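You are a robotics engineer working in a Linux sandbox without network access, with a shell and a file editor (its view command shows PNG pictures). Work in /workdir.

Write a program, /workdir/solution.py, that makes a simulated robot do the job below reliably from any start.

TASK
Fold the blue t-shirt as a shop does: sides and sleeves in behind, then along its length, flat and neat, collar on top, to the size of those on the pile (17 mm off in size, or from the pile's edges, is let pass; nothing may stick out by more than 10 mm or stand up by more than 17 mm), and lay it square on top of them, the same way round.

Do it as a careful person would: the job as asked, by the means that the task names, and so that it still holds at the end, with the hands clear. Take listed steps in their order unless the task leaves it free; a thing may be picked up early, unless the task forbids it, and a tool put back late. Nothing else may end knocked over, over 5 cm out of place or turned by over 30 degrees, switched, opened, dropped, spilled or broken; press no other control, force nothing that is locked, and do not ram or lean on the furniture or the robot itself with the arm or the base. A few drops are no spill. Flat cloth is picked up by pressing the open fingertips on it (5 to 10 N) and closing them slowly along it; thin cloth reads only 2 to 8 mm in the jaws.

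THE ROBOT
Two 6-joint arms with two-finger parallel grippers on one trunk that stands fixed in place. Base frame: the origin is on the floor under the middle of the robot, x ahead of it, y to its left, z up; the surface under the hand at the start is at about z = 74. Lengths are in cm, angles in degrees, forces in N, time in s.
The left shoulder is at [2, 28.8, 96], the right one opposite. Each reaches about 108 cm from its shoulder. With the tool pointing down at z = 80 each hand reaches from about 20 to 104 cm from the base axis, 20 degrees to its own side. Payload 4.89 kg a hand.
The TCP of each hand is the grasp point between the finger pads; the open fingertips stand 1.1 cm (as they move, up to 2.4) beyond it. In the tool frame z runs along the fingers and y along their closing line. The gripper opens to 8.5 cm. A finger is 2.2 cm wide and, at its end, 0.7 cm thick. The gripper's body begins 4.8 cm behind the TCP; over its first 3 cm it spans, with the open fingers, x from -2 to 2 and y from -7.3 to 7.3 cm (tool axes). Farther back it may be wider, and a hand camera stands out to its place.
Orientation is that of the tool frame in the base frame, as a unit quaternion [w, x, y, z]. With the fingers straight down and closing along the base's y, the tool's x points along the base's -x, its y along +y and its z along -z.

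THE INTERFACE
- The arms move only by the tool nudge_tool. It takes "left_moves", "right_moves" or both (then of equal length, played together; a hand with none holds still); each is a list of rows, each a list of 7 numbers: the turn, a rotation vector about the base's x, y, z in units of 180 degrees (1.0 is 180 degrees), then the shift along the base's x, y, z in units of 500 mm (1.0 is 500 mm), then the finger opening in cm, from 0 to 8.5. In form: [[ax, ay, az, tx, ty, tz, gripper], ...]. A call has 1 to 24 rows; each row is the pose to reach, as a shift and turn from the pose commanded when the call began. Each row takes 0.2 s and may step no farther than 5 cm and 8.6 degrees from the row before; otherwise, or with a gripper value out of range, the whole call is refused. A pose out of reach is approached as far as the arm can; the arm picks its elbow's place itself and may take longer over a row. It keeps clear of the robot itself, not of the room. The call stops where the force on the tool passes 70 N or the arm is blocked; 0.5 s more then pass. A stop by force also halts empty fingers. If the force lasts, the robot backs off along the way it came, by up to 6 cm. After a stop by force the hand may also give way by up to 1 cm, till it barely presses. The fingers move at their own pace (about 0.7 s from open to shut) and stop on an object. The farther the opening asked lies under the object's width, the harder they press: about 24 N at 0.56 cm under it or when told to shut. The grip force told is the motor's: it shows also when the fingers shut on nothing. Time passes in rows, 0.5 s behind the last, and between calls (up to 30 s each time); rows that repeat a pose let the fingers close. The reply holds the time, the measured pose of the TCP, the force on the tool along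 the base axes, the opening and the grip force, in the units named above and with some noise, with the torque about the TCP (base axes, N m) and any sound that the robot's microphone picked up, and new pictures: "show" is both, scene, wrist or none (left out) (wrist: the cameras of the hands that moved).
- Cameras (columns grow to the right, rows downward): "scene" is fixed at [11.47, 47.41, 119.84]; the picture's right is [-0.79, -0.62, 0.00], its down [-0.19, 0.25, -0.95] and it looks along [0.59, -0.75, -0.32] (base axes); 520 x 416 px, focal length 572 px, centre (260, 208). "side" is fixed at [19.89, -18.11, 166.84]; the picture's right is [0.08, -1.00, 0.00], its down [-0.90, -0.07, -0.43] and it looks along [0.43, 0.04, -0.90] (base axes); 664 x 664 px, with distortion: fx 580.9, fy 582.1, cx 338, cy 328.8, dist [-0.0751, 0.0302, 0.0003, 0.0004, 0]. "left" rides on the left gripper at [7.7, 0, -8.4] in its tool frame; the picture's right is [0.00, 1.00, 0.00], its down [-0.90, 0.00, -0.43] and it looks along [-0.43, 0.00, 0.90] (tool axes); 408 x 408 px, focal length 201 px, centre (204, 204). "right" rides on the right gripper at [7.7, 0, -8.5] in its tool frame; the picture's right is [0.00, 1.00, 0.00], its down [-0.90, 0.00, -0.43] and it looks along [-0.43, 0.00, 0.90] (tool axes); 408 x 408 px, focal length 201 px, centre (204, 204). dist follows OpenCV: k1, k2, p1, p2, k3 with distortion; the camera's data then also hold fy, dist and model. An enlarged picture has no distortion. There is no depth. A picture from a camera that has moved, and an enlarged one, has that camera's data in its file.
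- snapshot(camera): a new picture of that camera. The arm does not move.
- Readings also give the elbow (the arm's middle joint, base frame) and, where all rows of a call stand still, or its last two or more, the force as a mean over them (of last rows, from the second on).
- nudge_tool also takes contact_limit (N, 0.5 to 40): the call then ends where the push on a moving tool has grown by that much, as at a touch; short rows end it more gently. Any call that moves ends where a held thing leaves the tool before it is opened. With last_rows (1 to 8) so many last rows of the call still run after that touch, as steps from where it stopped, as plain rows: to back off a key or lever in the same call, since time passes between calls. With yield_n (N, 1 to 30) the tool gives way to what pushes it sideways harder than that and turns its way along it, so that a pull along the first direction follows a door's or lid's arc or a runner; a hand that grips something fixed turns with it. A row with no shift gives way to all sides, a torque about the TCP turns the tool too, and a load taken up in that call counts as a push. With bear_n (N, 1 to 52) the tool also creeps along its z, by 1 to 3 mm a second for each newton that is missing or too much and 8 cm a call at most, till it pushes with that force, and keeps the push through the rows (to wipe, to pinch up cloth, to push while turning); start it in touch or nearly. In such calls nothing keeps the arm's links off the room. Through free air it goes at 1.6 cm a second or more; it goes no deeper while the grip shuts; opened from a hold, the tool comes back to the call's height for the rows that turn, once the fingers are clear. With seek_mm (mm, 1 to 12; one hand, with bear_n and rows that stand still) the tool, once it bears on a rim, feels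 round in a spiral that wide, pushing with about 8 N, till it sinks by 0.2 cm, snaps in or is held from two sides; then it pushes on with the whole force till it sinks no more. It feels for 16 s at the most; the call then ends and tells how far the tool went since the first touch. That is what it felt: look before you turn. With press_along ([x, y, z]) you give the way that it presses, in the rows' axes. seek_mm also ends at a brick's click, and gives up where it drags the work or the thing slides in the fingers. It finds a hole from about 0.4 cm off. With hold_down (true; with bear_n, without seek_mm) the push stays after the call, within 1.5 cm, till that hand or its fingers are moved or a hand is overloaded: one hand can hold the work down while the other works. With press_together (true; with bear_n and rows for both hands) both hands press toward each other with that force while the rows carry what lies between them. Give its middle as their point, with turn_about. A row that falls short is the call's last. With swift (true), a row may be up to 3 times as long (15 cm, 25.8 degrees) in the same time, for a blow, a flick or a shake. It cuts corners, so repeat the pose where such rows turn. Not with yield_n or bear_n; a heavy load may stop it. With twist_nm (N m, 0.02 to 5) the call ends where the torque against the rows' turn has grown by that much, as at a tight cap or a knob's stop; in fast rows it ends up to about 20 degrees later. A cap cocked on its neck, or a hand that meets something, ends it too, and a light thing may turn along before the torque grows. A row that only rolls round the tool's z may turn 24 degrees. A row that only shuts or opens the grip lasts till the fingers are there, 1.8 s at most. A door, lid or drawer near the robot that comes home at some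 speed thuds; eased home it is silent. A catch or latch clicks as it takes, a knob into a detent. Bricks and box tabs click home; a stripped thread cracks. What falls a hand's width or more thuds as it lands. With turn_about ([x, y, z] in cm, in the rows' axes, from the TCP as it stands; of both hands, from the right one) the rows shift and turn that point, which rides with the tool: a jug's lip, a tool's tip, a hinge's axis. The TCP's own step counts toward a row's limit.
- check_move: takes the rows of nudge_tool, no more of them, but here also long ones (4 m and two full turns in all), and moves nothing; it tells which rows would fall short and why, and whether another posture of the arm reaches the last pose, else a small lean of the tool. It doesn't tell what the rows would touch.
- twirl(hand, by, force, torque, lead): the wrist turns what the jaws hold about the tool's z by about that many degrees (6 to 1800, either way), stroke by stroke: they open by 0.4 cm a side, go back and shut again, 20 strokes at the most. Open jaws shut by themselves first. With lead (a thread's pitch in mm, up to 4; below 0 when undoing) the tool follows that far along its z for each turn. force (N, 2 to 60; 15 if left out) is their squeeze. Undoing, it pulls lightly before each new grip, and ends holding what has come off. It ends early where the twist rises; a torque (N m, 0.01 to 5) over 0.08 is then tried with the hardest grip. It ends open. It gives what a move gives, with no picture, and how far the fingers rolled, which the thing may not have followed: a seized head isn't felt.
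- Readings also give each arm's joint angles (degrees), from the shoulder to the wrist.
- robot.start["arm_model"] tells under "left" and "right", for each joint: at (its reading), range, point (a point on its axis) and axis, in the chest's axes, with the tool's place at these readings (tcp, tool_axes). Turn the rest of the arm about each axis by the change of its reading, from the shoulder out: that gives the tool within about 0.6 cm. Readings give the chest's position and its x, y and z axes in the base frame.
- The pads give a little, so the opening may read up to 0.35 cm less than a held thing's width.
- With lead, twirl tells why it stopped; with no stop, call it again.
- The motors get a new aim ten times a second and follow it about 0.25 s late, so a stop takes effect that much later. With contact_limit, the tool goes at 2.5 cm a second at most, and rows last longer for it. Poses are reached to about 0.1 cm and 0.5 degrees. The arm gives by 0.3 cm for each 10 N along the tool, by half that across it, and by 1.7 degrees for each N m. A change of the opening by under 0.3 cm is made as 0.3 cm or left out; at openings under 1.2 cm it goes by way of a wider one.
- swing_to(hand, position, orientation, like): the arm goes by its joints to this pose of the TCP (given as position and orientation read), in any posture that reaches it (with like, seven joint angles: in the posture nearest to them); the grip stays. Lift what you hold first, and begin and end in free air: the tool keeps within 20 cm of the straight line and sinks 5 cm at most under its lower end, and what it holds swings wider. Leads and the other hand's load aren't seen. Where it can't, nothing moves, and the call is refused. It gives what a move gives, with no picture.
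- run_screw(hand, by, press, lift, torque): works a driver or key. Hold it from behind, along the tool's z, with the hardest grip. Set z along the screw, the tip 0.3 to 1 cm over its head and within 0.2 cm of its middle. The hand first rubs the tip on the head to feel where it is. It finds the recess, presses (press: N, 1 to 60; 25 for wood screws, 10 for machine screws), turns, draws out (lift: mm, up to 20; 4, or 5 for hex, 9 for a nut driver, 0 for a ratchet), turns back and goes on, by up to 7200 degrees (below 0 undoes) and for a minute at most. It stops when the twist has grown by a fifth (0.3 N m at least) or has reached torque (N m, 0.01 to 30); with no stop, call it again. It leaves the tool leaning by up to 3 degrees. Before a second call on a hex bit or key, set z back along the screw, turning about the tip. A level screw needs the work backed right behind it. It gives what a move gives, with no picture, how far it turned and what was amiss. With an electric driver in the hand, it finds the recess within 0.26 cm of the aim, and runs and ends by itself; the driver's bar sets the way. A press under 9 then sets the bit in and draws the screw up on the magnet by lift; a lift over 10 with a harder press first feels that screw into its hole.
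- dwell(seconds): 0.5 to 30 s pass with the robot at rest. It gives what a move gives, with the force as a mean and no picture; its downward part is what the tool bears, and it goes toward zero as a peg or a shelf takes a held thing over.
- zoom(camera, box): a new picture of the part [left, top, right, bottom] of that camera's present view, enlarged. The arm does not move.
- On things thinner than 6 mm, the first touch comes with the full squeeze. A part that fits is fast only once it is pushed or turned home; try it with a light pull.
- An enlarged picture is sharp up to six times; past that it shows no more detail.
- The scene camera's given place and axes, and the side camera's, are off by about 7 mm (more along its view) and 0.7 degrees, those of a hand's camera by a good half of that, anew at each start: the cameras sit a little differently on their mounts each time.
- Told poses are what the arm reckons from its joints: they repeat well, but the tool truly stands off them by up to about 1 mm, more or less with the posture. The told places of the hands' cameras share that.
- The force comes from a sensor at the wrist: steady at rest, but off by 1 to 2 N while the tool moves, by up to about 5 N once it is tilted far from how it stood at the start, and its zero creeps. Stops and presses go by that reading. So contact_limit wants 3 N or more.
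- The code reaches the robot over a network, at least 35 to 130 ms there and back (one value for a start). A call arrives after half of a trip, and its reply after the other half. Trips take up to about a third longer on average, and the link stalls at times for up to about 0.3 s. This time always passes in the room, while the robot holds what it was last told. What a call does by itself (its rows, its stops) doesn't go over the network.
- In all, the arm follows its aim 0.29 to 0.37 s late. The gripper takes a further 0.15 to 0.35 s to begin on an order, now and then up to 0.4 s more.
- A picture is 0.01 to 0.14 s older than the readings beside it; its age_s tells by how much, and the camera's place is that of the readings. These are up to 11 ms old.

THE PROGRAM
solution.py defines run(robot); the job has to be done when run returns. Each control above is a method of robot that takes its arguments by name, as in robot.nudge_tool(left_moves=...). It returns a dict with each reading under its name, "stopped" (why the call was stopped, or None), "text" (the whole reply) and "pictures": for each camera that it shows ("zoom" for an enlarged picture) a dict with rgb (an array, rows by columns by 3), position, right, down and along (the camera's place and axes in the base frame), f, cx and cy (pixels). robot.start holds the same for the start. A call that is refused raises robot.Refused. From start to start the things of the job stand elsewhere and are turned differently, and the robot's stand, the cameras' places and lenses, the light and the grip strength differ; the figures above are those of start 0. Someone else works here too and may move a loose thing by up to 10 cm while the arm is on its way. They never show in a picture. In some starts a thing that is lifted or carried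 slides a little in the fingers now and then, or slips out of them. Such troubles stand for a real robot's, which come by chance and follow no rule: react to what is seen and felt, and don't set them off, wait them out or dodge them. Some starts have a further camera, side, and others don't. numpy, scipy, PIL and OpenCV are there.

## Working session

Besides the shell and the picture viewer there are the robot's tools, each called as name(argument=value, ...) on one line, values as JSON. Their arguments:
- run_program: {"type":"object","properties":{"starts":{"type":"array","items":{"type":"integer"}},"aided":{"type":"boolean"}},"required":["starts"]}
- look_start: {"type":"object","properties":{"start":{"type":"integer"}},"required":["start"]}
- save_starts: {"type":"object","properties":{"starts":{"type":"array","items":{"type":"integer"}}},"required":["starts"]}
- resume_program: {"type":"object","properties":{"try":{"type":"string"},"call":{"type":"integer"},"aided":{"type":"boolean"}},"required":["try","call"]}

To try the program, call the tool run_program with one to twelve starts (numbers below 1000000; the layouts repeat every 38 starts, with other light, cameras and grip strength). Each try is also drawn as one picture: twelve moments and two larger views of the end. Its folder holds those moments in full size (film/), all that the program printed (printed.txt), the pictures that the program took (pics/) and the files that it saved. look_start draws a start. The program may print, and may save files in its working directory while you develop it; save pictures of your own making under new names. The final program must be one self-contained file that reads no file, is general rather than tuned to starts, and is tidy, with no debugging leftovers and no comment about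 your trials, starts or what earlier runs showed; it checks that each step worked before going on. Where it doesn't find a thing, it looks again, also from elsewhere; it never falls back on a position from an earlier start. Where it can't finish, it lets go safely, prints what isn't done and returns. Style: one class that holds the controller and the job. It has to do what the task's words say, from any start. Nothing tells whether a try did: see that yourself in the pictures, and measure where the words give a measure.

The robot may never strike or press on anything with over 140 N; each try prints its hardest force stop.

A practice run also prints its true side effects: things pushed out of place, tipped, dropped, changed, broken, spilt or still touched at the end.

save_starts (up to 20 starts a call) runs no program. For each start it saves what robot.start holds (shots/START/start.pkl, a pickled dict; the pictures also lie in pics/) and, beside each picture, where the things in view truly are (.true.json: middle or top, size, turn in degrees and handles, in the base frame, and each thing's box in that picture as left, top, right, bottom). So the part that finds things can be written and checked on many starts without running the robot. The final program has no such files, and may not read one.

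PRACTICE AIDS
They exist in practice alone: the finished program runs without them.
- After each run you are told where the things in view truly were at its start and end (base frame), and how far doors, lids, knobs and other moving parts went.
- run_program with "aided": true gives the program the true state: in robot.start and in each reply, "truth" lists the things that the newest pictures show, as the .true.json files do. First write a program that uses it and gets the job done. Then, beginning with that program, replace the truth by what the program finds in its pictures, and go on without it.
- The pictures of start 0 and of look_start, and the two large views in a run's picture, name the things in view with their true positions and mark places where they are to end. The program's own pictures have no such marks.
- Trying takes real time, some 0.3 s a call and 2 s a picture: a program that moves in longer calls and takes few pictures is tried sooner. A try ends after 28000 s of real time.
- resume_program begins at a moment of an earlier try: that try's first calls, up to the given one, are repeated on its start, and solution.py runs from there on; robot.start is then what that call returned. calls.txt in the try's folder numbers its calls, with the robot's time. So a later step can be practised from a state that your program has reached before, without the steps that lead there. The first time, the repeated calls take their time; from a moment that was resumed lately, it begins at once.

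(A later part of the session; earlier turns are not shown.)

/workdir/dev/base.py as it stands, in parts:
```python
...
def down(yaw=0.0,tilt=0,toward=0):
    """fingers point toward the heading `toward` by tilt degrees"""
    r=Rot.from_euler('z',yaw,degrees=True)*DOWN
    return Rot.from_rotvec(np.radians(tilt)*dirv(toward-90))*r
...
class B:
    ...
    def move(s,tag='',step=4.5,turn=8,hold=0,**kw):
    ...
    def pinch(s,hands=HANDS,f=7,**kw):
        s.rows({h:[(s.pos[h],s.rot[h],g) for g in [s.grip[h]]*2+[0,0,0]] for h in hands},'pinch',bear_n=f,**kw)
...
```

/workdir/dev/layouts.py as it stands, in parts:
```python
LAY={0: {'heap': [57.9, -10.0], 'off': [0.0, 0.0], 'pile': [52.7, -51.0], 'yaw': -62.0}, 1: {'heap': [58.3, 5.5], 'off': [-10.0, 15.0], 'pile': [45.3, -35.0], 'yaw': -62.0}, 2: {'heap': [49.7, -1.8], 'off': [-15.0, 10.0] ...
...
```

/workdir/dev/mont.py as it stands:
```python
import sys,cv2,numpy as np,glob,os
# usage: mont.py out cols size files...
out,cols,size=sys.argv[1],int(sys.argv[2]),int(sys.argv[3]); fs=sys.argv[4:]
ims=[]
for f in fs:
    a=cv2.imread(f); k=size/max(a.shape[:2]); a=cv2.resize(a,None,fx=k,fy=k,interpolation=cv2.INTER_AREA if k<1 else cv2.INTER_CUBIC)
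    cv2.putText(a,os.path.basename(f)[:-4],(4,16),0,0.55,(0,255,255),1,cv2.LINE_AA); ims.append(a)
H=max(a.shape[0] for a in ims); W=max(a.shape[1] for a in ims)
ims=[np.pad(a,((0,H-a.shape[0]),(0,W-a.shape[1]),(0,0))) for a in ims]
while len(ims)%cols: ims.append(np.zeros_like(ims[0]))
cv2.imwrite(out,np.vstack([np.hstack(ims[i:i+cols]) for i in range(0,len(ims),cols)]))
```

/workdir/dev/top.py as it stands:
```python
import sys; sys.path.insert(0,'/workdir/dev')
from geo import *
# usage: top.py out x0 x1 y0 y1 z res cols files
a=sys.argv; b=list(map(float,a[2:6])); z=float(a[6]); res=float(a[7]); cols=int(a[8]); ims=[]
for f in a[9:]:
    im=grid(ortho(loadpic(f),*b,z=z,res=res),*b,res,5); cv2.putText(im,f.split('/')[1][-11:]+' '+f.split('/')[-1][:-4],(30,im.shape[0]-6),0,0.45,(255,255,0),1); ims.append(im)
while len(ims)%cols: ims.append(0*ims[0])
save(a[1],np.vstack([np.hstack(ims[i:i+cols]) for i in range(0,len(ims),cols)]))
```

View /workdir/out/a.png

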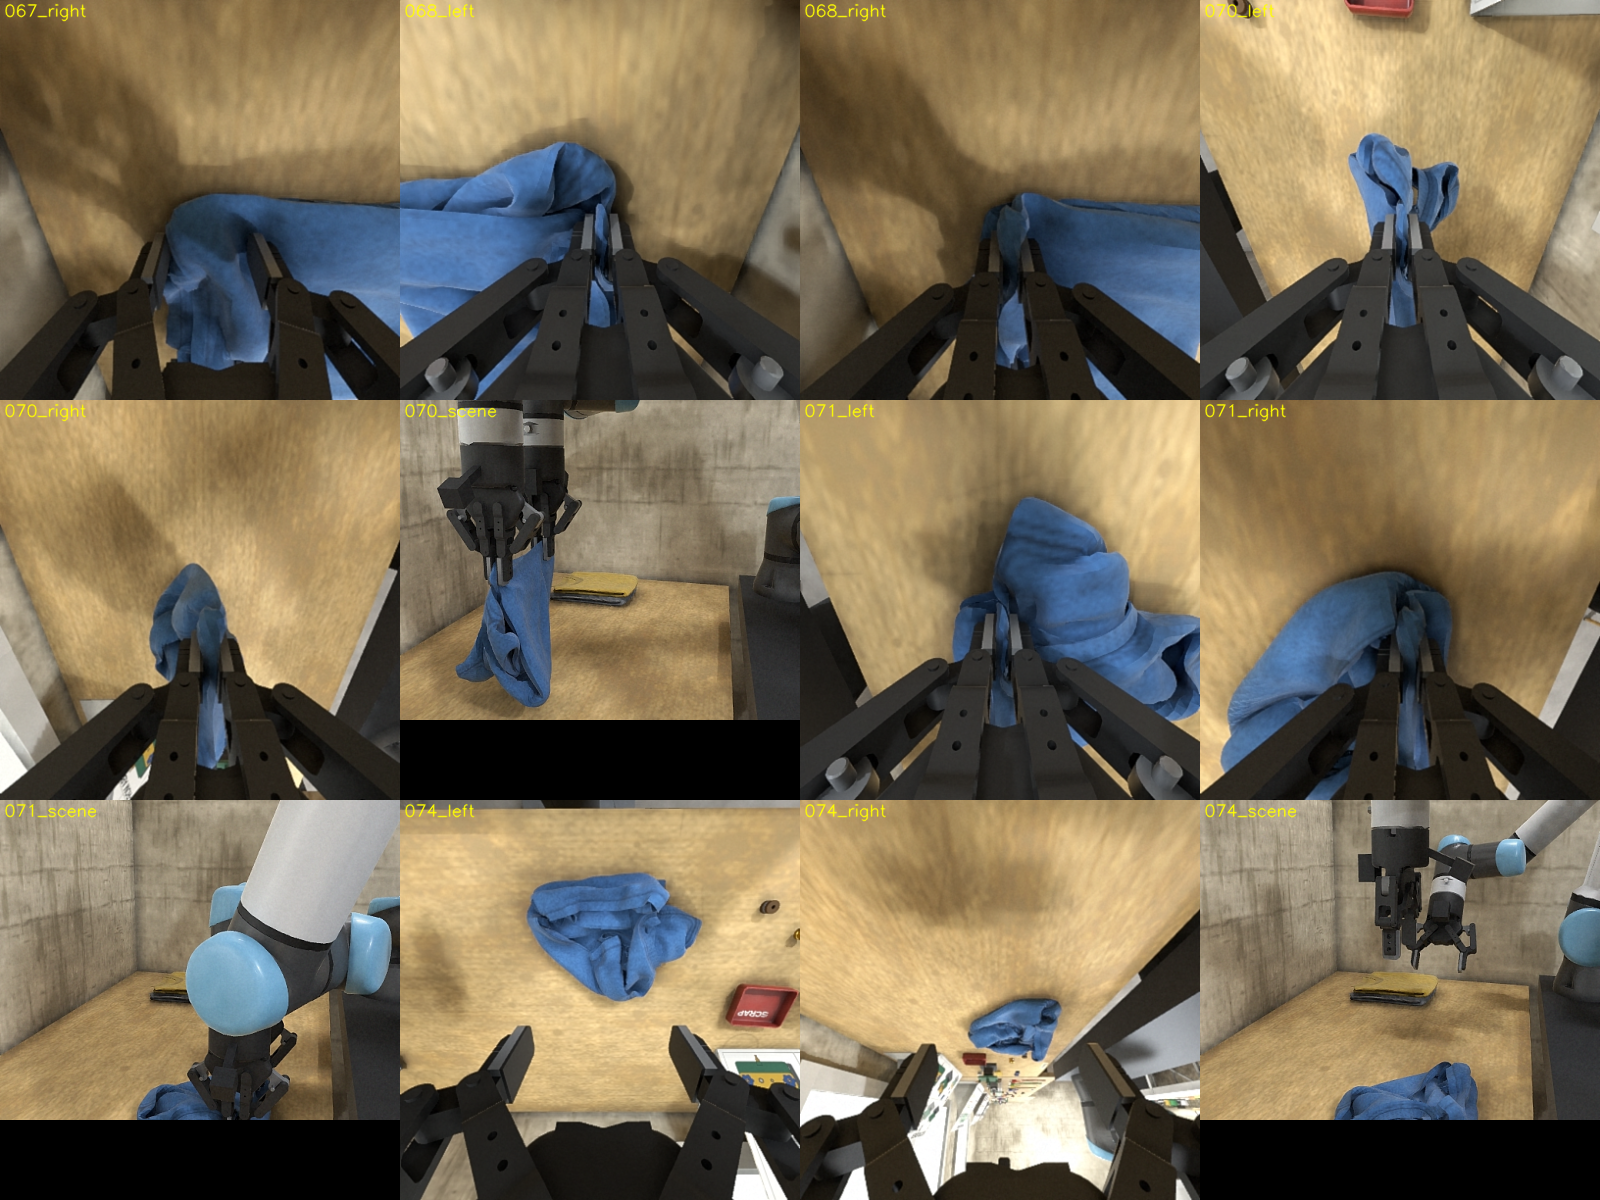

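```bash
cd /workdir; python dev/top.py out/b.png 44 76 -6 26 75.5 0.07 1 runs/010_start2/pics/062_left.png; cat > dev/e10.py <<'E'
def run(robot):
    b=B(robot); yc=9.5
    G={'left':np.array([49.6,yc+7,77.6]),'right':np.array([49.6,yc-7,77.6])}; Y={'left':-90,'right':90}
    b.move('above',**{h:[(G[h]+[0,0,14],down(Y[h]),4.5),(G[h]+[0,0,5],None,None),(G[h],None,None)] for h in G},show='wrist')
    b.pinch(f=8,show='wrist')
    P={h:b.pos[h].copy() for h in G}
    def path(pts): return {h:[(np.array([x,P[h][1]+(0.3 if h=='left' else -0.3),z]),None,None) for x,z in pts] for h in G}
    b.move('lift',step=3.5,show='both',**path([(52,84),(56,93),(58,101),(50,102),(34,102)]),hold=2)
    b.move('lay',step=3,show='both',**path([(34,100),(38,95),(44,88),(51,81),(57,78.2)]))
    b.move('open',**{h:(None,None,3.5) for h in G})
    b.move('up',**{h:[(b.pos[h]+[1.0,0,2],None,None),(b.pos[h]+[2,0,12],None,None)] for h in G})
    b.move('look',left=((44,9,100),down(0),8.5),right=((44,-20,90),down(90,35,90),8.5),show='both')
E
cat dev/base.py dev/e10.py > solution.py
```

```text
(no output)
```

resume_program(try="010_start2", call=45, aided=true)

```text
start 2: the program ran to its end; ended at 137 s after 7 calls; force stops 0; side effects: none; picture: runs/013_start2/film.png
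truly, at the start (base frame, cm): blue t-shirt middle [49.7, -1.8, 76.6], its own corners (two of the hem, then the upper outer ends) [[51.6, -1.6, 74.1], [46.1, 2.2, 74.1], [42.6, 4.5, 74.5], [58.8, -5.6, 74.1]], the middle of its top edge [44.8, 8.7, 74.1], 24% lying open; folded yellow t-shirt middle [54.2, -45.6, 77.1], turned -88.0 degrees; folded grey t-shirt middle [55.2, -45.1, 75.0], turned -91.0 degrees; scrap tray middle [47.5, 39.0, 75.1], turned -94.0 degrees; worn drive wheel middle [30.5, 35.0, 74.8], turned -90.0 degrees; new drive wheel middle [34.5, 42.0, 74.8], turned -90.0 degrees
truly, at the end (base frame, cm): blue t-shirt middle [61.4, 9.8, 75.3], its own corners (two of the hem, then the upper outer ends) [[71.9, 4.7, 75.9], [69.7, 16.0, 76.2], [58.6, 15.9, 75.7], [57.2, 5.6, 75.8]], the middle of its top edge [72.8, 10.8, 74.2], 30% lying open; folded yellow t-shirt middle [54.2, -45.6, 77.1], turned -88.0 degrees; folded grey t-shirt middle [55.2, -45.1, 75.0], turned -91.0 degrees; worn drive wheel middle [30.5, 35.0, 74.8], turned -90.0 degrees; scrap tray middle [47.5, 39.0, 75.1], turned -94.0 degrees
```

```bash
cd /workdir; cut -c1-200 runs/013_start2/log.txt; python dev/mont.py out/a.png 4 400 $(ls runs/013_start2/pics/*.png | tail -n 11) out/b.png
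```

```text
[1] above t=119.2 | l [49.7, 16.5, 77.6] F[-0.1, 0.0, 1.1] w4.54 g0.3 | r [49.6, 2.5, 77.7] F[-0.1, -0.1, 1.0] w4.54 g0.1
    T [[70.1, 4.6, 76.9], [68.5, 14.4, 76.1], [57.4, 16.0, 76.1], [55.4, 5.9, 75.7]] [71.1, 10.2, 74.2] 78.4 0.29
[2] pinch t=122.2 | l [49.6, 16.5, 76.7] F[-1.0, 0.1, 7.8] w0.0 g22.6 | r [49.6, 2.5, 76.6] F[-0.9, -0.7, 7.4] w0.0 g22.4
    T [[69.4, 4.0, 75.9], [67.6, 15.3, 76.3], [56.4, 16.2, 76.1], [54.9, 5.8, 75.7]] [71.0, 10.0, 74.3] 78.1 0.3
[3] lift t=126.7 | l [34.0, 16.8, 101.7] F[-0.4, 0.3, 0.0] w0.0 g22.9 | r [34.0, 2.2, 101.7] F[-0.1, -0.2, 0.3] w0.0 g22.7
    T [[69.5, 4.0, 75.9], [68.0, 15.3, 76.3], [56.5, 16.1, 76.2], [55.1, 5.8, 75.8]] [71.0, 10.1, 74.2] 78.0 0.3
[4] lay t=130.6 | l [57.0, 16.9, 77.9] F[-0.2, 0.4, 0.5] w0.0 g22.7 | r [57.0, 2.2, 77.9] F[-0.2, -0.4, 0.7] w0.0 g22.6
    T [[70.6, 4.0, 75.9], [69.0, 15.5, 76.2], [58.2, 16.0, 75.1], [56.1, 5.6, 75.6]] [71.8, 10.1, 74.2] 78.0 0.29
[5] open t=132.2 | l [57.0, 16.8, 77.9] F[-0.5, 0.2, 1.0] w3.49 g0.0 | r [57.0, 2.2, 77.9] F[-0.4, -0.3, 0.7] w3.49 g0.0
    T [[71.9, 4.7, 75.9], [69.7, 16.0, 76.3], [58.8, 15.9, 75.0], [57.3, 5.6, 75.6]] [72.8, 10.8, 74.2] 78.0 0.29
[6] up t=133.7 | l [59.0, 16.8, 89.9] F[-0.3, -0.3, -0.5] w3.49 g0.0 | r [59.0, 2.2, 89.9] F[0.4, -0.2, -0.7] w3.49 g0.0
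    T [[71.9, 4.7, 75.9], [69.7, 16.0, 76.2], [58.6, 15.9, 75.7], [57.2, 5.6, 75.8]] [72.8, 10.8, 74.2] 78.1 0.3
[7] look t=136.8 | l [44.1, 9.0, 99.7] F[0.0, -0.4, -0.6] w8.53 g0.1 | r [44.0, -20.0, 89.7] F[-0.1, 0.7, -1.0] w8.53 g0.1
    T [[71.9, 4.7, 75.9], [69.7, 16.0, 76.2], [58.6, 15.9, 75.7], [57.2, 5.6, 75.8]] [72.8, 10.8, 74.2] 78.1 0.3
```

View /workdir/out/a.png

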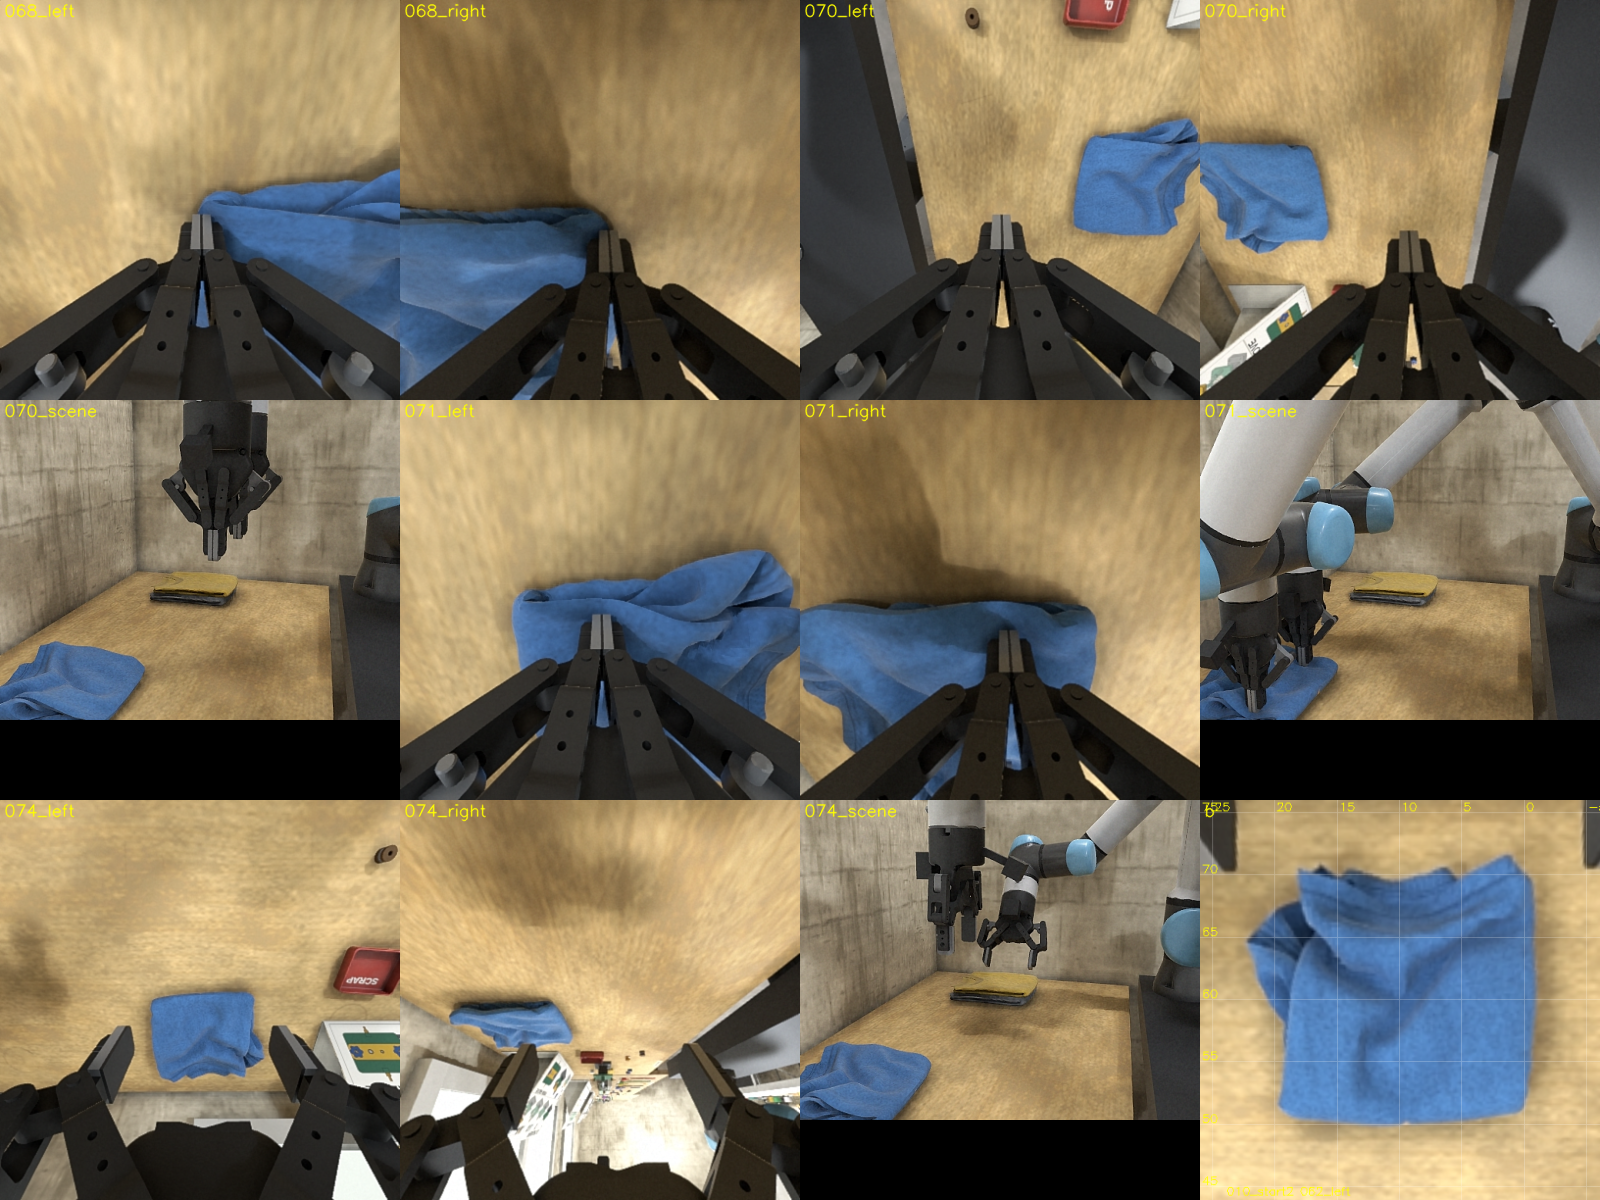

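```bash
cd /workdir; sed -i 's/49.6,yc/51.5,yc/g' dev/e10.py; sed -i "s/    P={h:b.pos\[h\].copy() for h in G}/    P={h:b.pos[h].copy() for h in G}\n    if min(b.last[h+'_grip_width'] for h in G)<0.1: return/" dev/e10.py; cat dev/base.py dev/e10.py > solution.py
```

```text
(no output)
```

resume_program(try="010_start2", call=45, aided=true)

```text
start 2: the program ran to its end; ended at 137 s after 7 calls; force stops 0; side effects: none; picture: runs/014_start2/film.png
truly, at the start (base frame, cm): blue t-shirt middle [49.7, -1.8, 76.6], its own corners (two of the hem, then the upper outer ends) [[51.6, -1.6, 74.1], [46.1, 2.2, 74.1], [42.6, 4.5, 74.5], [58.8, -5.6, 74.1]], the middle of its top edge [44.8, 8.7, 74.1], 24% lying open; folded yellow t-shirt middle [54.2, -45.6, 77.1], turned -88.0 degrees; folded grey t-shirt middle [55.2, -45.1, 75.0], turned -91.0 degrees; scrap tray middle [47.5, 39.0, 75.1], turned -94.0 degrees; worn drive wheel middle [30.5, 35.0, 74.8], turned -90.0 degrees; new drive wheel middle [34.5, 42.0, 74.8], turned -90.0 degrees
truly, at the end (base frame, cm): blue t-shirt middle [50.1, 9.5, 75.5], its own corners (two of the hem, then the upper outer ends) [[42.0, 0.7, 74.4], [44.9, 15.7, 75.3], [51.7, 15.4, 74.9], [51.9, 6.5, 74.5]], the middle of its top edge [37.8, 10.3, 74.4], 32% lying open; folded yellow t-shirt middle [54.2, -45.6, 77.1], turned -88.0 degrees; folded grey t-shirt middle [55.2, -45.1, 75.0], turned -91.0 degrees; worn drive wheel middle [30.5, 35.0, 74.8], turned -90.0 degrees; scrap tray middle [47.5, 39.0, 75.1], turned -94.0 degrees
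```

```bash
cd /workdir; cut -c1-200 runs/014_start2/log.txt; python dev/top.py out/b.png 30 62 -6 26 75.5 0.07 1 $(ls runs/014_start2/pics/*left.png | tail -1); python dev/mont.py out/a.png 4 400 $(ls runs/014_start2/pics/*.png | tail -n 11) out/b.png
```

```text
[1] above t=119.2 | l [51.6, 16.5, 77.6] F[0.3, 0.0, 0.6] w4.54 g0.3 | r [51.5, 2.5, 77.7] F[0.0, -0.5, 0.7] w4.54 g0.0
    T [[70.1, 4.6, 76.9], [68.5, 14.4, 76.1], [57.3, 16.0, 75.8], [55.4, 5.8, 75.7]] [71.1, 10.2, 74.2] 78.4 0.29
[2] pinch t=122.1 | l [51.5, 16.5, 77.2] F[-0.2, -1.2, 7.3] w0.65 g27.8 | r [51.6, 2.6, 77.3] F[1.1, -0.2, 7.9] w0.58 g27.9
    T [[69.2, 4.2, 76.4], [67.5, 15.1, 76.2], [56.1, 16.1, 75.7], [54.6, 5.9, 75.8]] [70.4, 10.0, 74.4] 78.1 0.28
[3] lift t=126.5 | l [34.0, 16.8, 101.6] F[-0.5, -0.6, 0.0] w0.61 g28.1 | r [33.9, 2.2, 101.6] F[0.2, 0.3, -0.1] w0.5 g27.9
    T [[36.4, 1.6, 80.2], [38.4, 15.6, 81.8], [35.7, 16.5, 93.1], [35.2, 5.9, 93.1]] [33.4, 9.7, 78.4] 101.0 0.11
[4] lay t=130.2 | l [57.0, 16.8, 78.0] F[-1.9, 0.0, 2.9] w0.61 g28.3 | r [56.9, 2.2, 78.0] F[-0.8, -0.1, 2.4] w0.5 g27.9
    T [[42.3, 0.7, 74.8], [45.0, 15.7, 75.4], [51.8, 15.4, 74.9], [52.1, 6.5, 74.5]] [38.1, 10.1, 74.4] 78.1 0.3
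[5] open t=131.8 | l [57.0, 16.8, 77.9] F[-0.7, 0.3, -0.1] w3.53 g0.0 | r [56.9, 2.2, 77.9] F[0.2, -0.4, 0.5] w3.53 g0.2
    T [[42.0, 0.7, 74.4], [44.9, 15.7, 75.3], [51.6, 15.4, 74.9], [51.9, 6.5, 74.5]] [37.8, 10.3, 74.4] 78.2 0.31
[6] up t=133.3 | l [59.0, 16.8, 89.8] F[-0.2, 0.3, -0.2] w3.53 g0.0 | r [58.9, 2.2, 89.9] F[0.4, -0.4, -0.6] w3.53 g0.1
    T [[42.0, 0.7, 74.4], [44.9, 15.7, 75.3], [51.7, 15.4, 74.9], [51.9, 6.5, 74.5]] [37.8, 10.3, 74.4] 78.3 0.32
[7] look t=136.5 | l [44.0, 9.0, 99.6] F[0.0, 0.2, -0.1] w8.5 g0.1 | r [43.9, -20.0, 89.6] F[-0.4, 0.4, -0.8] w8.5 g0.1
    T [[42.0, 0.7, 74.4], [44.9, 15.7, 75.3], [51.7, 15.4, 74.9], [51.9, 6.5, 74.5]] [37.8, 10.3, 74.4] 78.3 0.32
```

View /workdir/out/a.png

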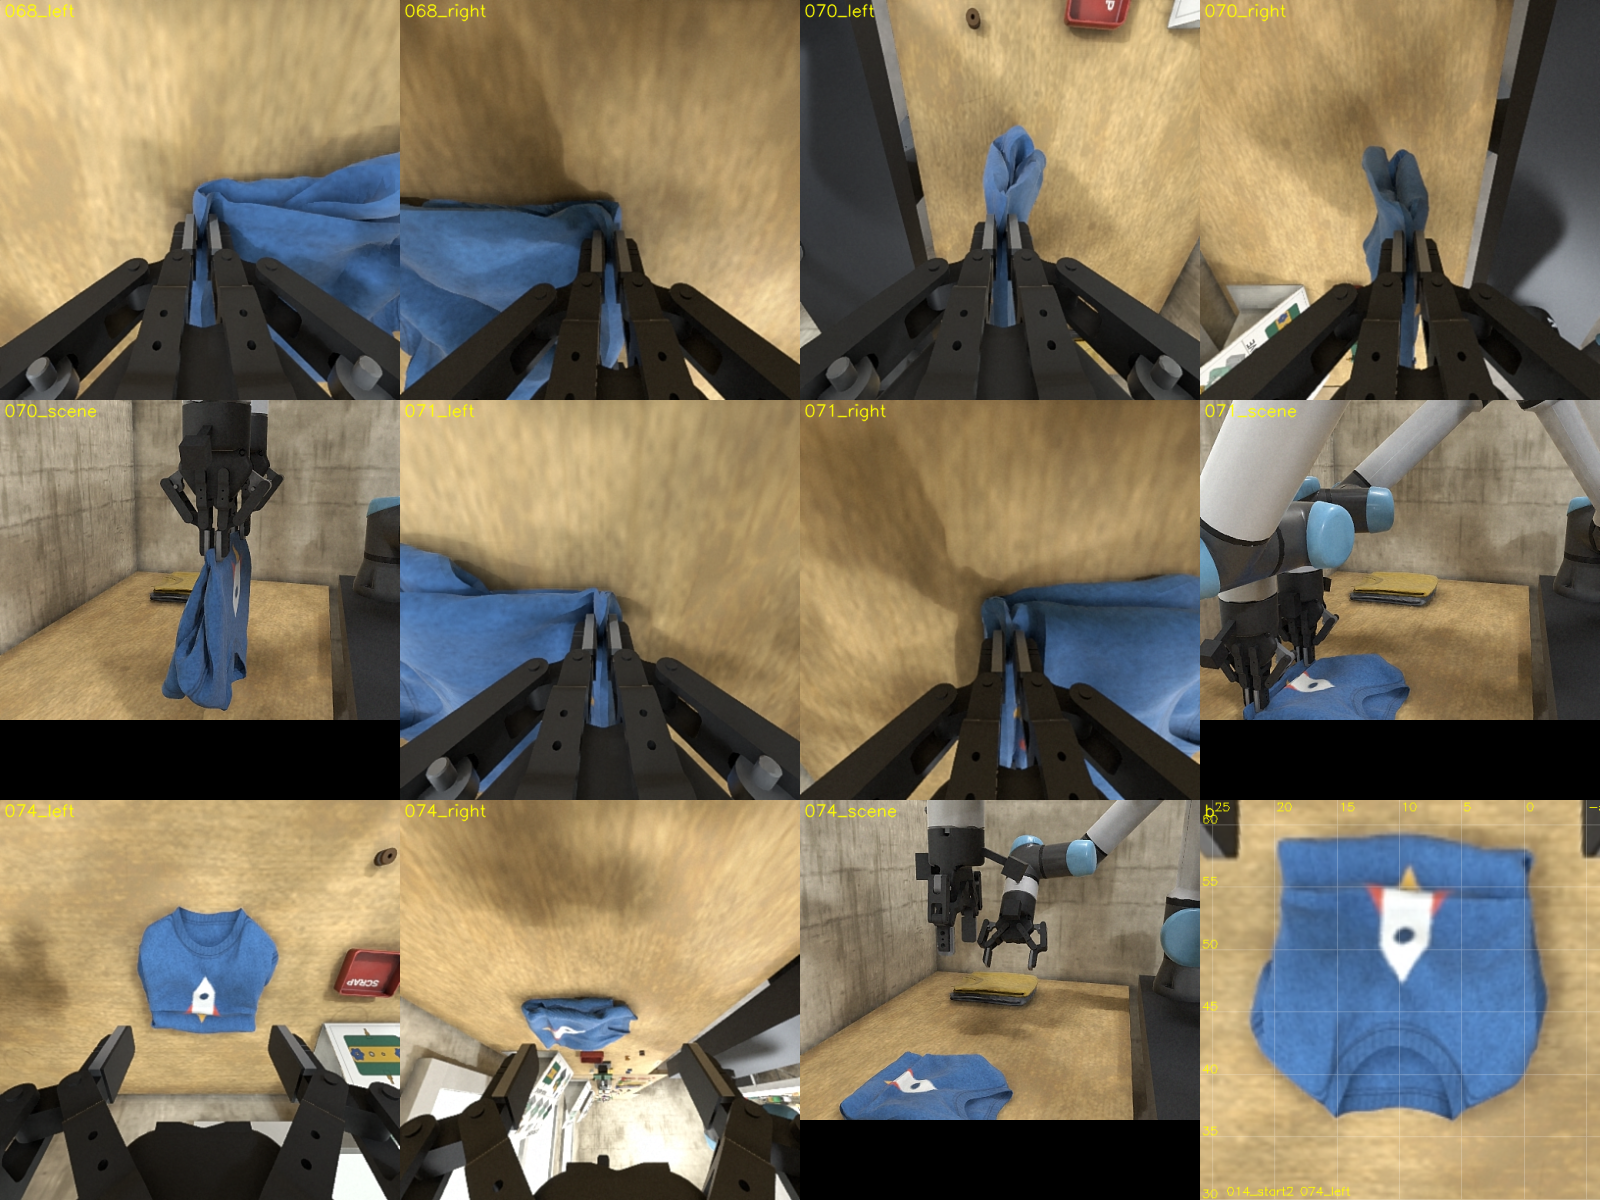

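```bash
cd /workdir; python - <<'E'
import sys; sys.path.insert(0,'dev')
import numpy as np
from layouts import LAY
def dirv(a): return np.array([np.cos(np.radians(a)),np.sin(np.radians(a))])
def tilt(p,z,S,lim=80.8):
    r=np.sqrt(np.sum((p-S)**2)-13.4**2)
    for t in range(0,91,2):
        a=np.radians(t)
        if np.hypot(r-24.2*np.sin(a)-10*np.cos(a),z+24.2*np.cos(a)-10*np.sin(a)-96)<lim: return t
    return 99
out=[]
for s,L in LAY.items():
    c=np.array(L['pile']); a=L['yaw']+90; u=dirv(a); v=dirv(a+90)
    far=c+10.5*u+7*v; near=c-9.5*u+7*v; S=np.array([6,42.])
    fr=c+10.5*u-7*v; nr=c-9.5*u-7*v; o=np.array(L['off'])
    out.append((np.linalg.norm(far-S),f"{s:2d} a={a:4.0f} far {np.linalg.norm(far-S):5.1f} t={tilt(far,102,S):2d} near {np.linalg.norm(near-S):5.1f} t={tilt(near,82,S):2d} | R wall gap {min(fr[1],nr[1])-o[1]+75:4.1f} back {95-max(fr[0],far[0])+o[0]:4.1f} nearx {min(near[0],nr[0]):.0f}"))
for _,l in sorted(out): print(l)
E
```

```text
15 a=  21 far  75.4 t= 0 near  74.6 t= 0 | R wall gap 17.0 back 30.5 nearx 26
19 a=   9 far  75.7 t= 0 near  67.8 t= 0 | R wall gap 26.6 back 33.6 nearx 34
 1 a=  28 far  80.0 t= 0 near  80.2 t= 0 | R wall gap 14.4 back 27.1 nearx 34
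25 a=  21 far  81.1 t= 0 near  78.1 t= 0 | R wall gap 16.8 back 25.5 nearx 36
 5 a=  33 far  81.2 t= 0 near  80.2 t= 0 | R wall gap 20.1 back 25.9 nearx 45
33 a=  18 far  83.0 t= 0 near  77.5 t= 0 | R wall gap 24.7 back 20.4 nearx 41
12 a=  34 far  84.5 t= 0 near  85.8 t= 0 | R wall gap 16.8 back 20.2 nearx 40
 3 a=  15 far  87.0 t= 4 near  78.7 t= 0 | R wall gap 22.7 back 12.9 nearx 49
 8 a= -26 far  87.6 t= 4 near  70.6 t= 0 | R wall gap 18.4 back 27.7 nearx 33
34 a=  15 far  88.1 t= 6 near  79.3 t= 0 | R wall gap 23.2 back 21.0 nearx 51
 7 a=  -3 far  88.7 t= 6 near  74.7 t= 0 | R wall gap 26.8 back 19.8 nearx 49
35 a=  16 far  90.0 t=10 near  83.7 t= 0 | R wall gap 19.7 back 26.7 nearx 45
29 a=  15 far  90.6 t=10 near  86.9 t= 0 | R wall gap 16.4 back 32.4 nearx 35
36 a=  22 far  91.8 t=14 near  89.1 t= 0 | R wall gap 12.3 back 29.8 nearx 41
20 a= -11 far  92.3 t=14 near  79.1 t= 0 | R wall gap 17.7 back 26.0 nearx 37
11 a=  15 far  93.4 t=16 near  89.3 t= 0 | R wall gap 15.1 back 24.2 nearx 38
 6 a=  -4 far  94.4 t=18 near  85.6 t= 0 | R wall gap 24.6 back 29.8 nearx 29
 4 a=  23 far  95.0 t=20 near  88.8 t= 0 | R wall gap 21.3 back 14.2 nearx 57
22 a= -25 far  95.1 t=20 near  78.0 t= 0 | R wall gap 13.4 back 26.7 nearx 39
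 0 a=  28 far  97.4 t=26 near  97.8 t=18 | R wall gap 13.4 back 29.7 nearx 41
32 a=   1 far  97.9 t=28 near  89.5 t= 0 | R wall gap 23.9 back 23.0 nearx 37
10 a=  13 far  98.2 t=28 near  88.7 t= 0 | R wall gap 26.4 back 19.5 nearx 58
17 a= -14 far  98.3 t=28 near  85.2 t= 0 | R wall gap  9.6 back 27.6 nearx 35
24 a= -29 far  99.1 t=30 near  80.2 t= 0 | R wall gap 17.9 back 20.8 nearx 50
13 a=  31 far  99.2 t=30 near  97.2 t=16 | R wall gap 11.5 back 14.8 nearx 56
 2 a=   2 far  99.3 t=30 near  89.6 t= 0 | R wall gap 12.1 back 15.1 nearx 44
31 a=   7 far  99.3 t=30 near  88.9 t= 0 | R wall gap 18.6 back 18.9 nearx 55
16 a= -28 far 101.4 t=36 near  83.8 t= 0 | R wall gap 13.0 back 13.9 nearx 42
37 a=  16 far 101.6 t=38 near  93.6 t= 6 | R wall gap 11.0 back 28.5 nearx 58
18 a= -29 far 102.9 t=42 near  83.6 t= 0 | R wall gap 25.1 back 23.3 nearx 57
26 a=  -1 far 104.0 t=46 near  90.8 t= 0 | R wall gap 23.9 back 21.0 nearx 59
 9 a=  17 far 104.1 t=46 near  95.7 t=12 | R wall gap 21.6 back 23.9 nearx 63
30 a= -31 far 106.8 t=60 near  88.9 t= 0 | R wall gap 12.8 back 17.3 nearx 43
27 a=  32 far 107.4 t=64 near 107.0 t=99 | R wall gap 10.5 back 24.7 nearx 56
14 a= -21 far 107.5 t=66 near  92.1 t= 4 | R wall gap 13.5 back 30.9 nearx 40
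23 a= -22 far 113.0 t=99 near  94.4 t= 8 | R wall gap 13.9 back 19.6 nearx 67
28 a= -21 far 114.4 t=99 near  96.2 t=14 | R wall gap 15.5 back 15.7 nearx 66
21 a= -24 far 128.9 t=99 near 113.3 t=99 | R wall gap 17.6 back 29.5 nearx 47
```

```bash
cd /workdir; cat > dev/e11.py <<'E'
def run(robot):
    b=B(robot)
    G=np.array([48.0,0.9,77.8])
    b.move('above',left=((45,30,100),None,None),right=[(G+[0,-10,14],down(0),6),(G+[0,0,6],None,None),(G,None,None)],show='wrist')
    b.pinch(['right'],f=8,show='wrist')
    if b.last['right_grip_width']<0.1: return
    p=b.pos['right'].copy()
    b.move('drag',step=3,right=[(p+[0,-3,3],None,None),((53.5,-20,86),down(2,20,-90),None),((54,-33,86),None,None)],left=((50,-8,100),down(-90,30,-90),None),show='both')
    b.move('drag',step=3,right=[((54,-42,85.5),None,None),((54.2,-51,83),None,None),((54.2,-54,81.8),None,None)],left=(None,None,None),show='both')
    b.move('open',right=(None,None,4))
    p=b.pos['right'].copy()
    b.move('up',right=[(p+[0,0,3],None,None),(p+[0,2,12],None,None),((50,-43,103),down(0),8.5)],left=(None,None,None),show='both')
E
cat dev/base.py dev/e11.py > solution.py; tail -1 runs/014_start2/calls.txt
```

```text
52 136.5 s nudge_tool
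```

resume_program(try="014_start2", call=52, aided=true)

```text
start 2: the program crashed; ended at 148 s after 4 calls; force stops 0; side effects: kid tee is still touched; picture: runs/015_start2/film.png
truly, at the start (base frame, cm): blue t-shirt middle [49.7, -1.8, 76.6], its own corners (two of the hem, then the upper outer ends) [[51.6, -1.6, 74.1], [46.1, 2.2, 74.1], [42.6, 4.5, 74.5], [58.8, -5.6, 74.1]], the middle of its top edge [44.8, 8.7, 74.1], 24% lying open; folded yellow t-shirt middle [54.2, -45.6, 77.1], turned -88.0 degrees; folded grey t-shirt middle [55.2, -45.1, 75.0], turned -91.0 degrees; scrap tray middle [47.5, 39.0, 75.1], turned -94.0 degrees; worn drive wheel middle [30.5, 35.0, 74.8], turned -90.0 degrees; new drive wheel middle [34.5, 42.0, 74.8], turned -90.0 degrees
truly, at the end (base frame, cm): blue t-shirt middle [49.5, 6.2, 75.8], its own corners (two of the hem, then the upper outer ends) [[41.7, -2.9, 77.1], [43.9, 11.9, 75.3], [50.7, 12.2, 74.9], [51.6, 2.9, 74.5]], the middle of its top edge [37.3, 5.7, 74.4], 30% lying open; scrap tray middle [47.5, 39.0, 75.1], turned -94.0 degrees; folded grey t-shirt middle [55.2, -45.1, 75.0], turned -91.0 degrees; folded yellow t-shirt middle [54.2, -45.6, 77.1], turned -88.0 degrees
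Traceback (most recent call last):
  File "solution.py", line 82, in run
    b.move('drag',step=3,right=[(p+[0,-3,3],None,None),((53.5,-20,86),down(2,20,-90),None),((54,-33,86),None,None)],left=((50,-8,100),down(-90,30,-90),None),show='both')
    ~~~~~~^^^^^^^^^^^^^^^^^^^^^^^^^^^^^^^^^^^^^^^^^^^^^^^^^^^^^^^^^^^^^^^^^^^^^^^^^^^^^^^^^^^^^^^^^^^^^^^^^^^^^^^^^^^^^^^^^^^^^^^^^^^^^^^^^^^^^^^^^^^^^^^^^^^^^^^^^^^^^^^
  File "solution.py", line 66, in move
    s.rows(seq,tag,**kw)
    ~~~~~~^^^^^^^^^^^^^^
  File "solution.py", line 45, in rows
    s.last=s.r.nudge_tool(**args,**k); s.n+=1; s.log(tag,list(seq))
           ~~~~~~~~~~~~~~^^^^^^^^^^^^
Refused: row 1 steps farther than a row can; nothing moved
```

```bash
cd /workdir; cut -c1-200 runs/015_start2/log.txt; python dev/top.py out/b.png 38 70 -62 -30 79.5 0.07 1 $(ls runs/015_start2/pics/*right.png | tail -1); python dev/mont.py out/a.png 4 400 $(ls runs/015_start2/pics/*.png | tail -n 11) out/b.png
```

```text
[1] above t=140.6 | l [45.0, 30.0, 100.0] F[0.0, -0.1, 0.1] w8.5 g0.1 | r [48.0, 0.9, 77.8] F[0.0, -0.2, 0.4] w6.01 g0.0
    T [[42.0, 0.7, 74.5], [44.9, 15.7, 75.3], [51.7, 15.4, 74.9], [51.9, 6.6, 74.5]] [37.8, 10.4, 74.4] 78.3 0.32
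[2] pinch t=144.8 | r [48.0, 1.0, 77.2] F[0.3, 2.1, 8.8] w0.86 g19.8
    T [[41.9, -0.8, 75.2], [44.5, 14.0, 75.3], [51.3, 14.1, 74.9], [51.9, 5.1, 74.5]] [37.4, 8.5, 74.4] 78.9 0.3
[3] drag t=147.4 | l [48.2, 5.8, 100.0] F[-0.4, 0.8, 0.7] w8.5 g0.1 | r [48.0, -1.3, 79.0] F[0.2, 0.1, -0.6] w0.79 g18.9
    ! ['left hand out of reach, approached as far as the arm can: row 9 (row 9: the arm would meet the other arm; short by 2.1 cm and 5.0 degrees)']
    T [[41.7, -2.9, 77.2], [43.9, 11.9, 75.3], [50.7, 12.2, 74.9], [51.6, 2.9, 74.5]] [37.3, 5.7, 74.4] 80.7 0.3
```

View /workdir/out/a.png

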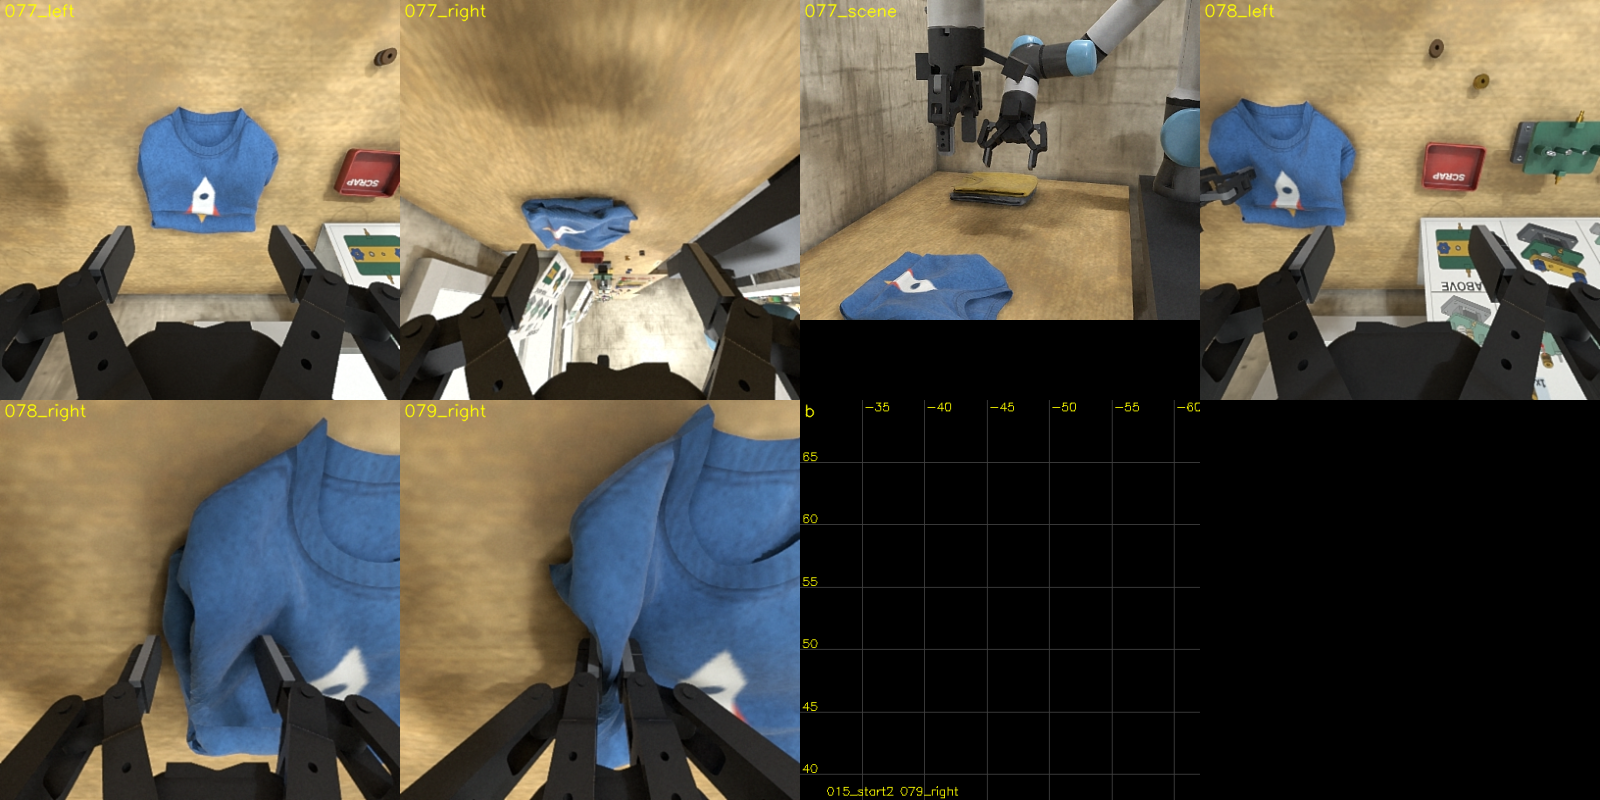

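```bash
cd /workdir; sed -i 's/,left=((50,-8,100),down(-90,30,-90),None),show/,show/' dev/e11.py; cat dev/base.py dev/e11.py > solution.py
```

```text
(no output)
```

resume_program(try="014_start2", call=52, aided=true)

```text
start 2: the program ran to its end; ended at 157 s after 6 calls; force stops 0; side effects: none; picture: runs/016_start2/film.png
truly, at the start (base frame, cm): blue t-shirt middle [49.7, -1.8, 76.6], its own corners (two of the hem, then the upper outer ends) [[51.6, -1.6, 74.1], [46.1, 2.2, 74.1], [42.6, 4.5, 74.5], [58.8, -5.6, 74.1]], the middle of its top edge [44.8, 8.7, 74.1], 24% lying open; folded yellow t-shirt middle [54.2, -45.6, 77.1], turned -88.0 degrees; folded grey t-shirt middle [55.2, -45.1, 75.0], turned -91.0 degrees; scrap tray middle [47.5, 39.0, 75.1], turned -94.0 degrees; worn drive wheel middle [30.5, 35.0, 74.8], turned -90.0 degrees; new drive wheel middle [34.5, 42.0, 74.8], turned -90.0 degrees
truly, at the end (base frame, cm): blue t-shirt middle [55.0, -46.1, 79.1], its own corners (two of the hem, then the upper outer ends) [[47.6, -56.8, 79.3], [48.6, -39.6, 77.9], [55.6, -40.1, 78.2], [57.2, -49.8, 78.7]], the middle of its top edge [44.1, -45.9, 78.4], 30% lying open; folded yellow t-shirt middle [54.3, -50.0, 77.1], turned -89.0 degrees; scrap tray middle [47.5, 39.0, 75.1], turned -94.0 degrees; folded grey t-shirt middle [55.3, -47.5, 75.0], turned -91.0 degrees; worn drive wheel middle [30.5, 35.0, 74.8], turned -90.0 degrees; new drive wheel middle [34.5, 42.0, 74.8], turned -90.0 degrees; extruder leaflet middle [67.9, 55.0, 87.3], turned -90.0 degrees
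```

```bash
cd /workdir; cut -c1-200 runs/016_start2/log.txt; python dev/top.py out/b.png 38 70 -62 -30 79.5 0.07 1 $(ls runs/016_start2/pics/*right.png | tail -1); python dev/mont.py out/a.png 4 400 $(ls runs/016_start2/pics/*.png | grep -v left| tail -n 7) out/b.png
```

```text
[1] above t=140.6 | l [45.0, 30.0, 100.0] F[0.0, -0.1, 0.1] w8.5 g0.1 | r [48.0, 0.9, 77.8] F[0.0, -0.2, 0.4] w6.01 g0.0
    T [[42.0, 0.7, 74.5], [44.9, 15.7, 75.3], [51.7, 15.4, 74.9], [51.9, 6.6, 74.5]] [37.8, 10.4, 74.4] 78.3 0.32
[2] pinch t=144.8 | r [48.0, 1.0, 77.2] F[0.3, 2.1, 8.8] w0.86 g19.8
    T [[41.9, -0.8, 75.2], [44.5, 14.0, 75.3], [51.3, 14.1, 74.9], [51.9, 5.1, 74.5]] [37.4, 8.5, 74.4] 78.9 0.3
[3] drag t=148.4 | r [53.8, -33.1, 85.6] F[0.4, 0.5, 0.0] w0.79 g18.5
    T [[47.6, -35.5, 84.4], [48.2, -24.2, 75.4], [54.9, -23.7, 74.9], [56.9, -32.2, 78.2]] [43.4, -29.9, 76.5] 87.3 0.24
[4] drag t=151.1 | l [45.0, 30.0, 100.0] F[-0.5, -0.2, 0.1] w8.5 g0.1 | r [54.1, -54.1, 81.7] F[0.3, 3.5, 6.9] w0.79 g18.2
    T [[47.8, -56.1, 80.5], [48.7, -40.0, 78.1], [55.6, -40.3, 78.5], [57.1, -50.1, 78.6]] [44.3, -46.0, 78.5] 83.5 0.28
[5] open t=153.6 | r [54.2, -54.1, 81.8] F[0.2, -0.5, 2.5] w4.03 g0.1
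    T [[47.6, -56.7, 79.3], [48.6, -39.7, 77.9], [55.6, -40.1, 78.2], [57.2, -49.8, 78.6]] [44.1, -45.9, 78.4] 83.0 0.29
[6] up t=156.5 | l [45.0, 30.0, 100.0] F[-0.4, 0.2, 0.2] w8.5 g0.0 | r [49.9, -43.1, 102.6] F[-0.2, -0.6, -0.2] w8.53 g0.0
    T [[47.6, -56.8, 79.3], [48.6, -39.6, 77.9], [55.6, -40.1, 78.2], [57.2, -49.8, 78.7]] [44.1, -45.9, 78.4] 82.9 0.3
```

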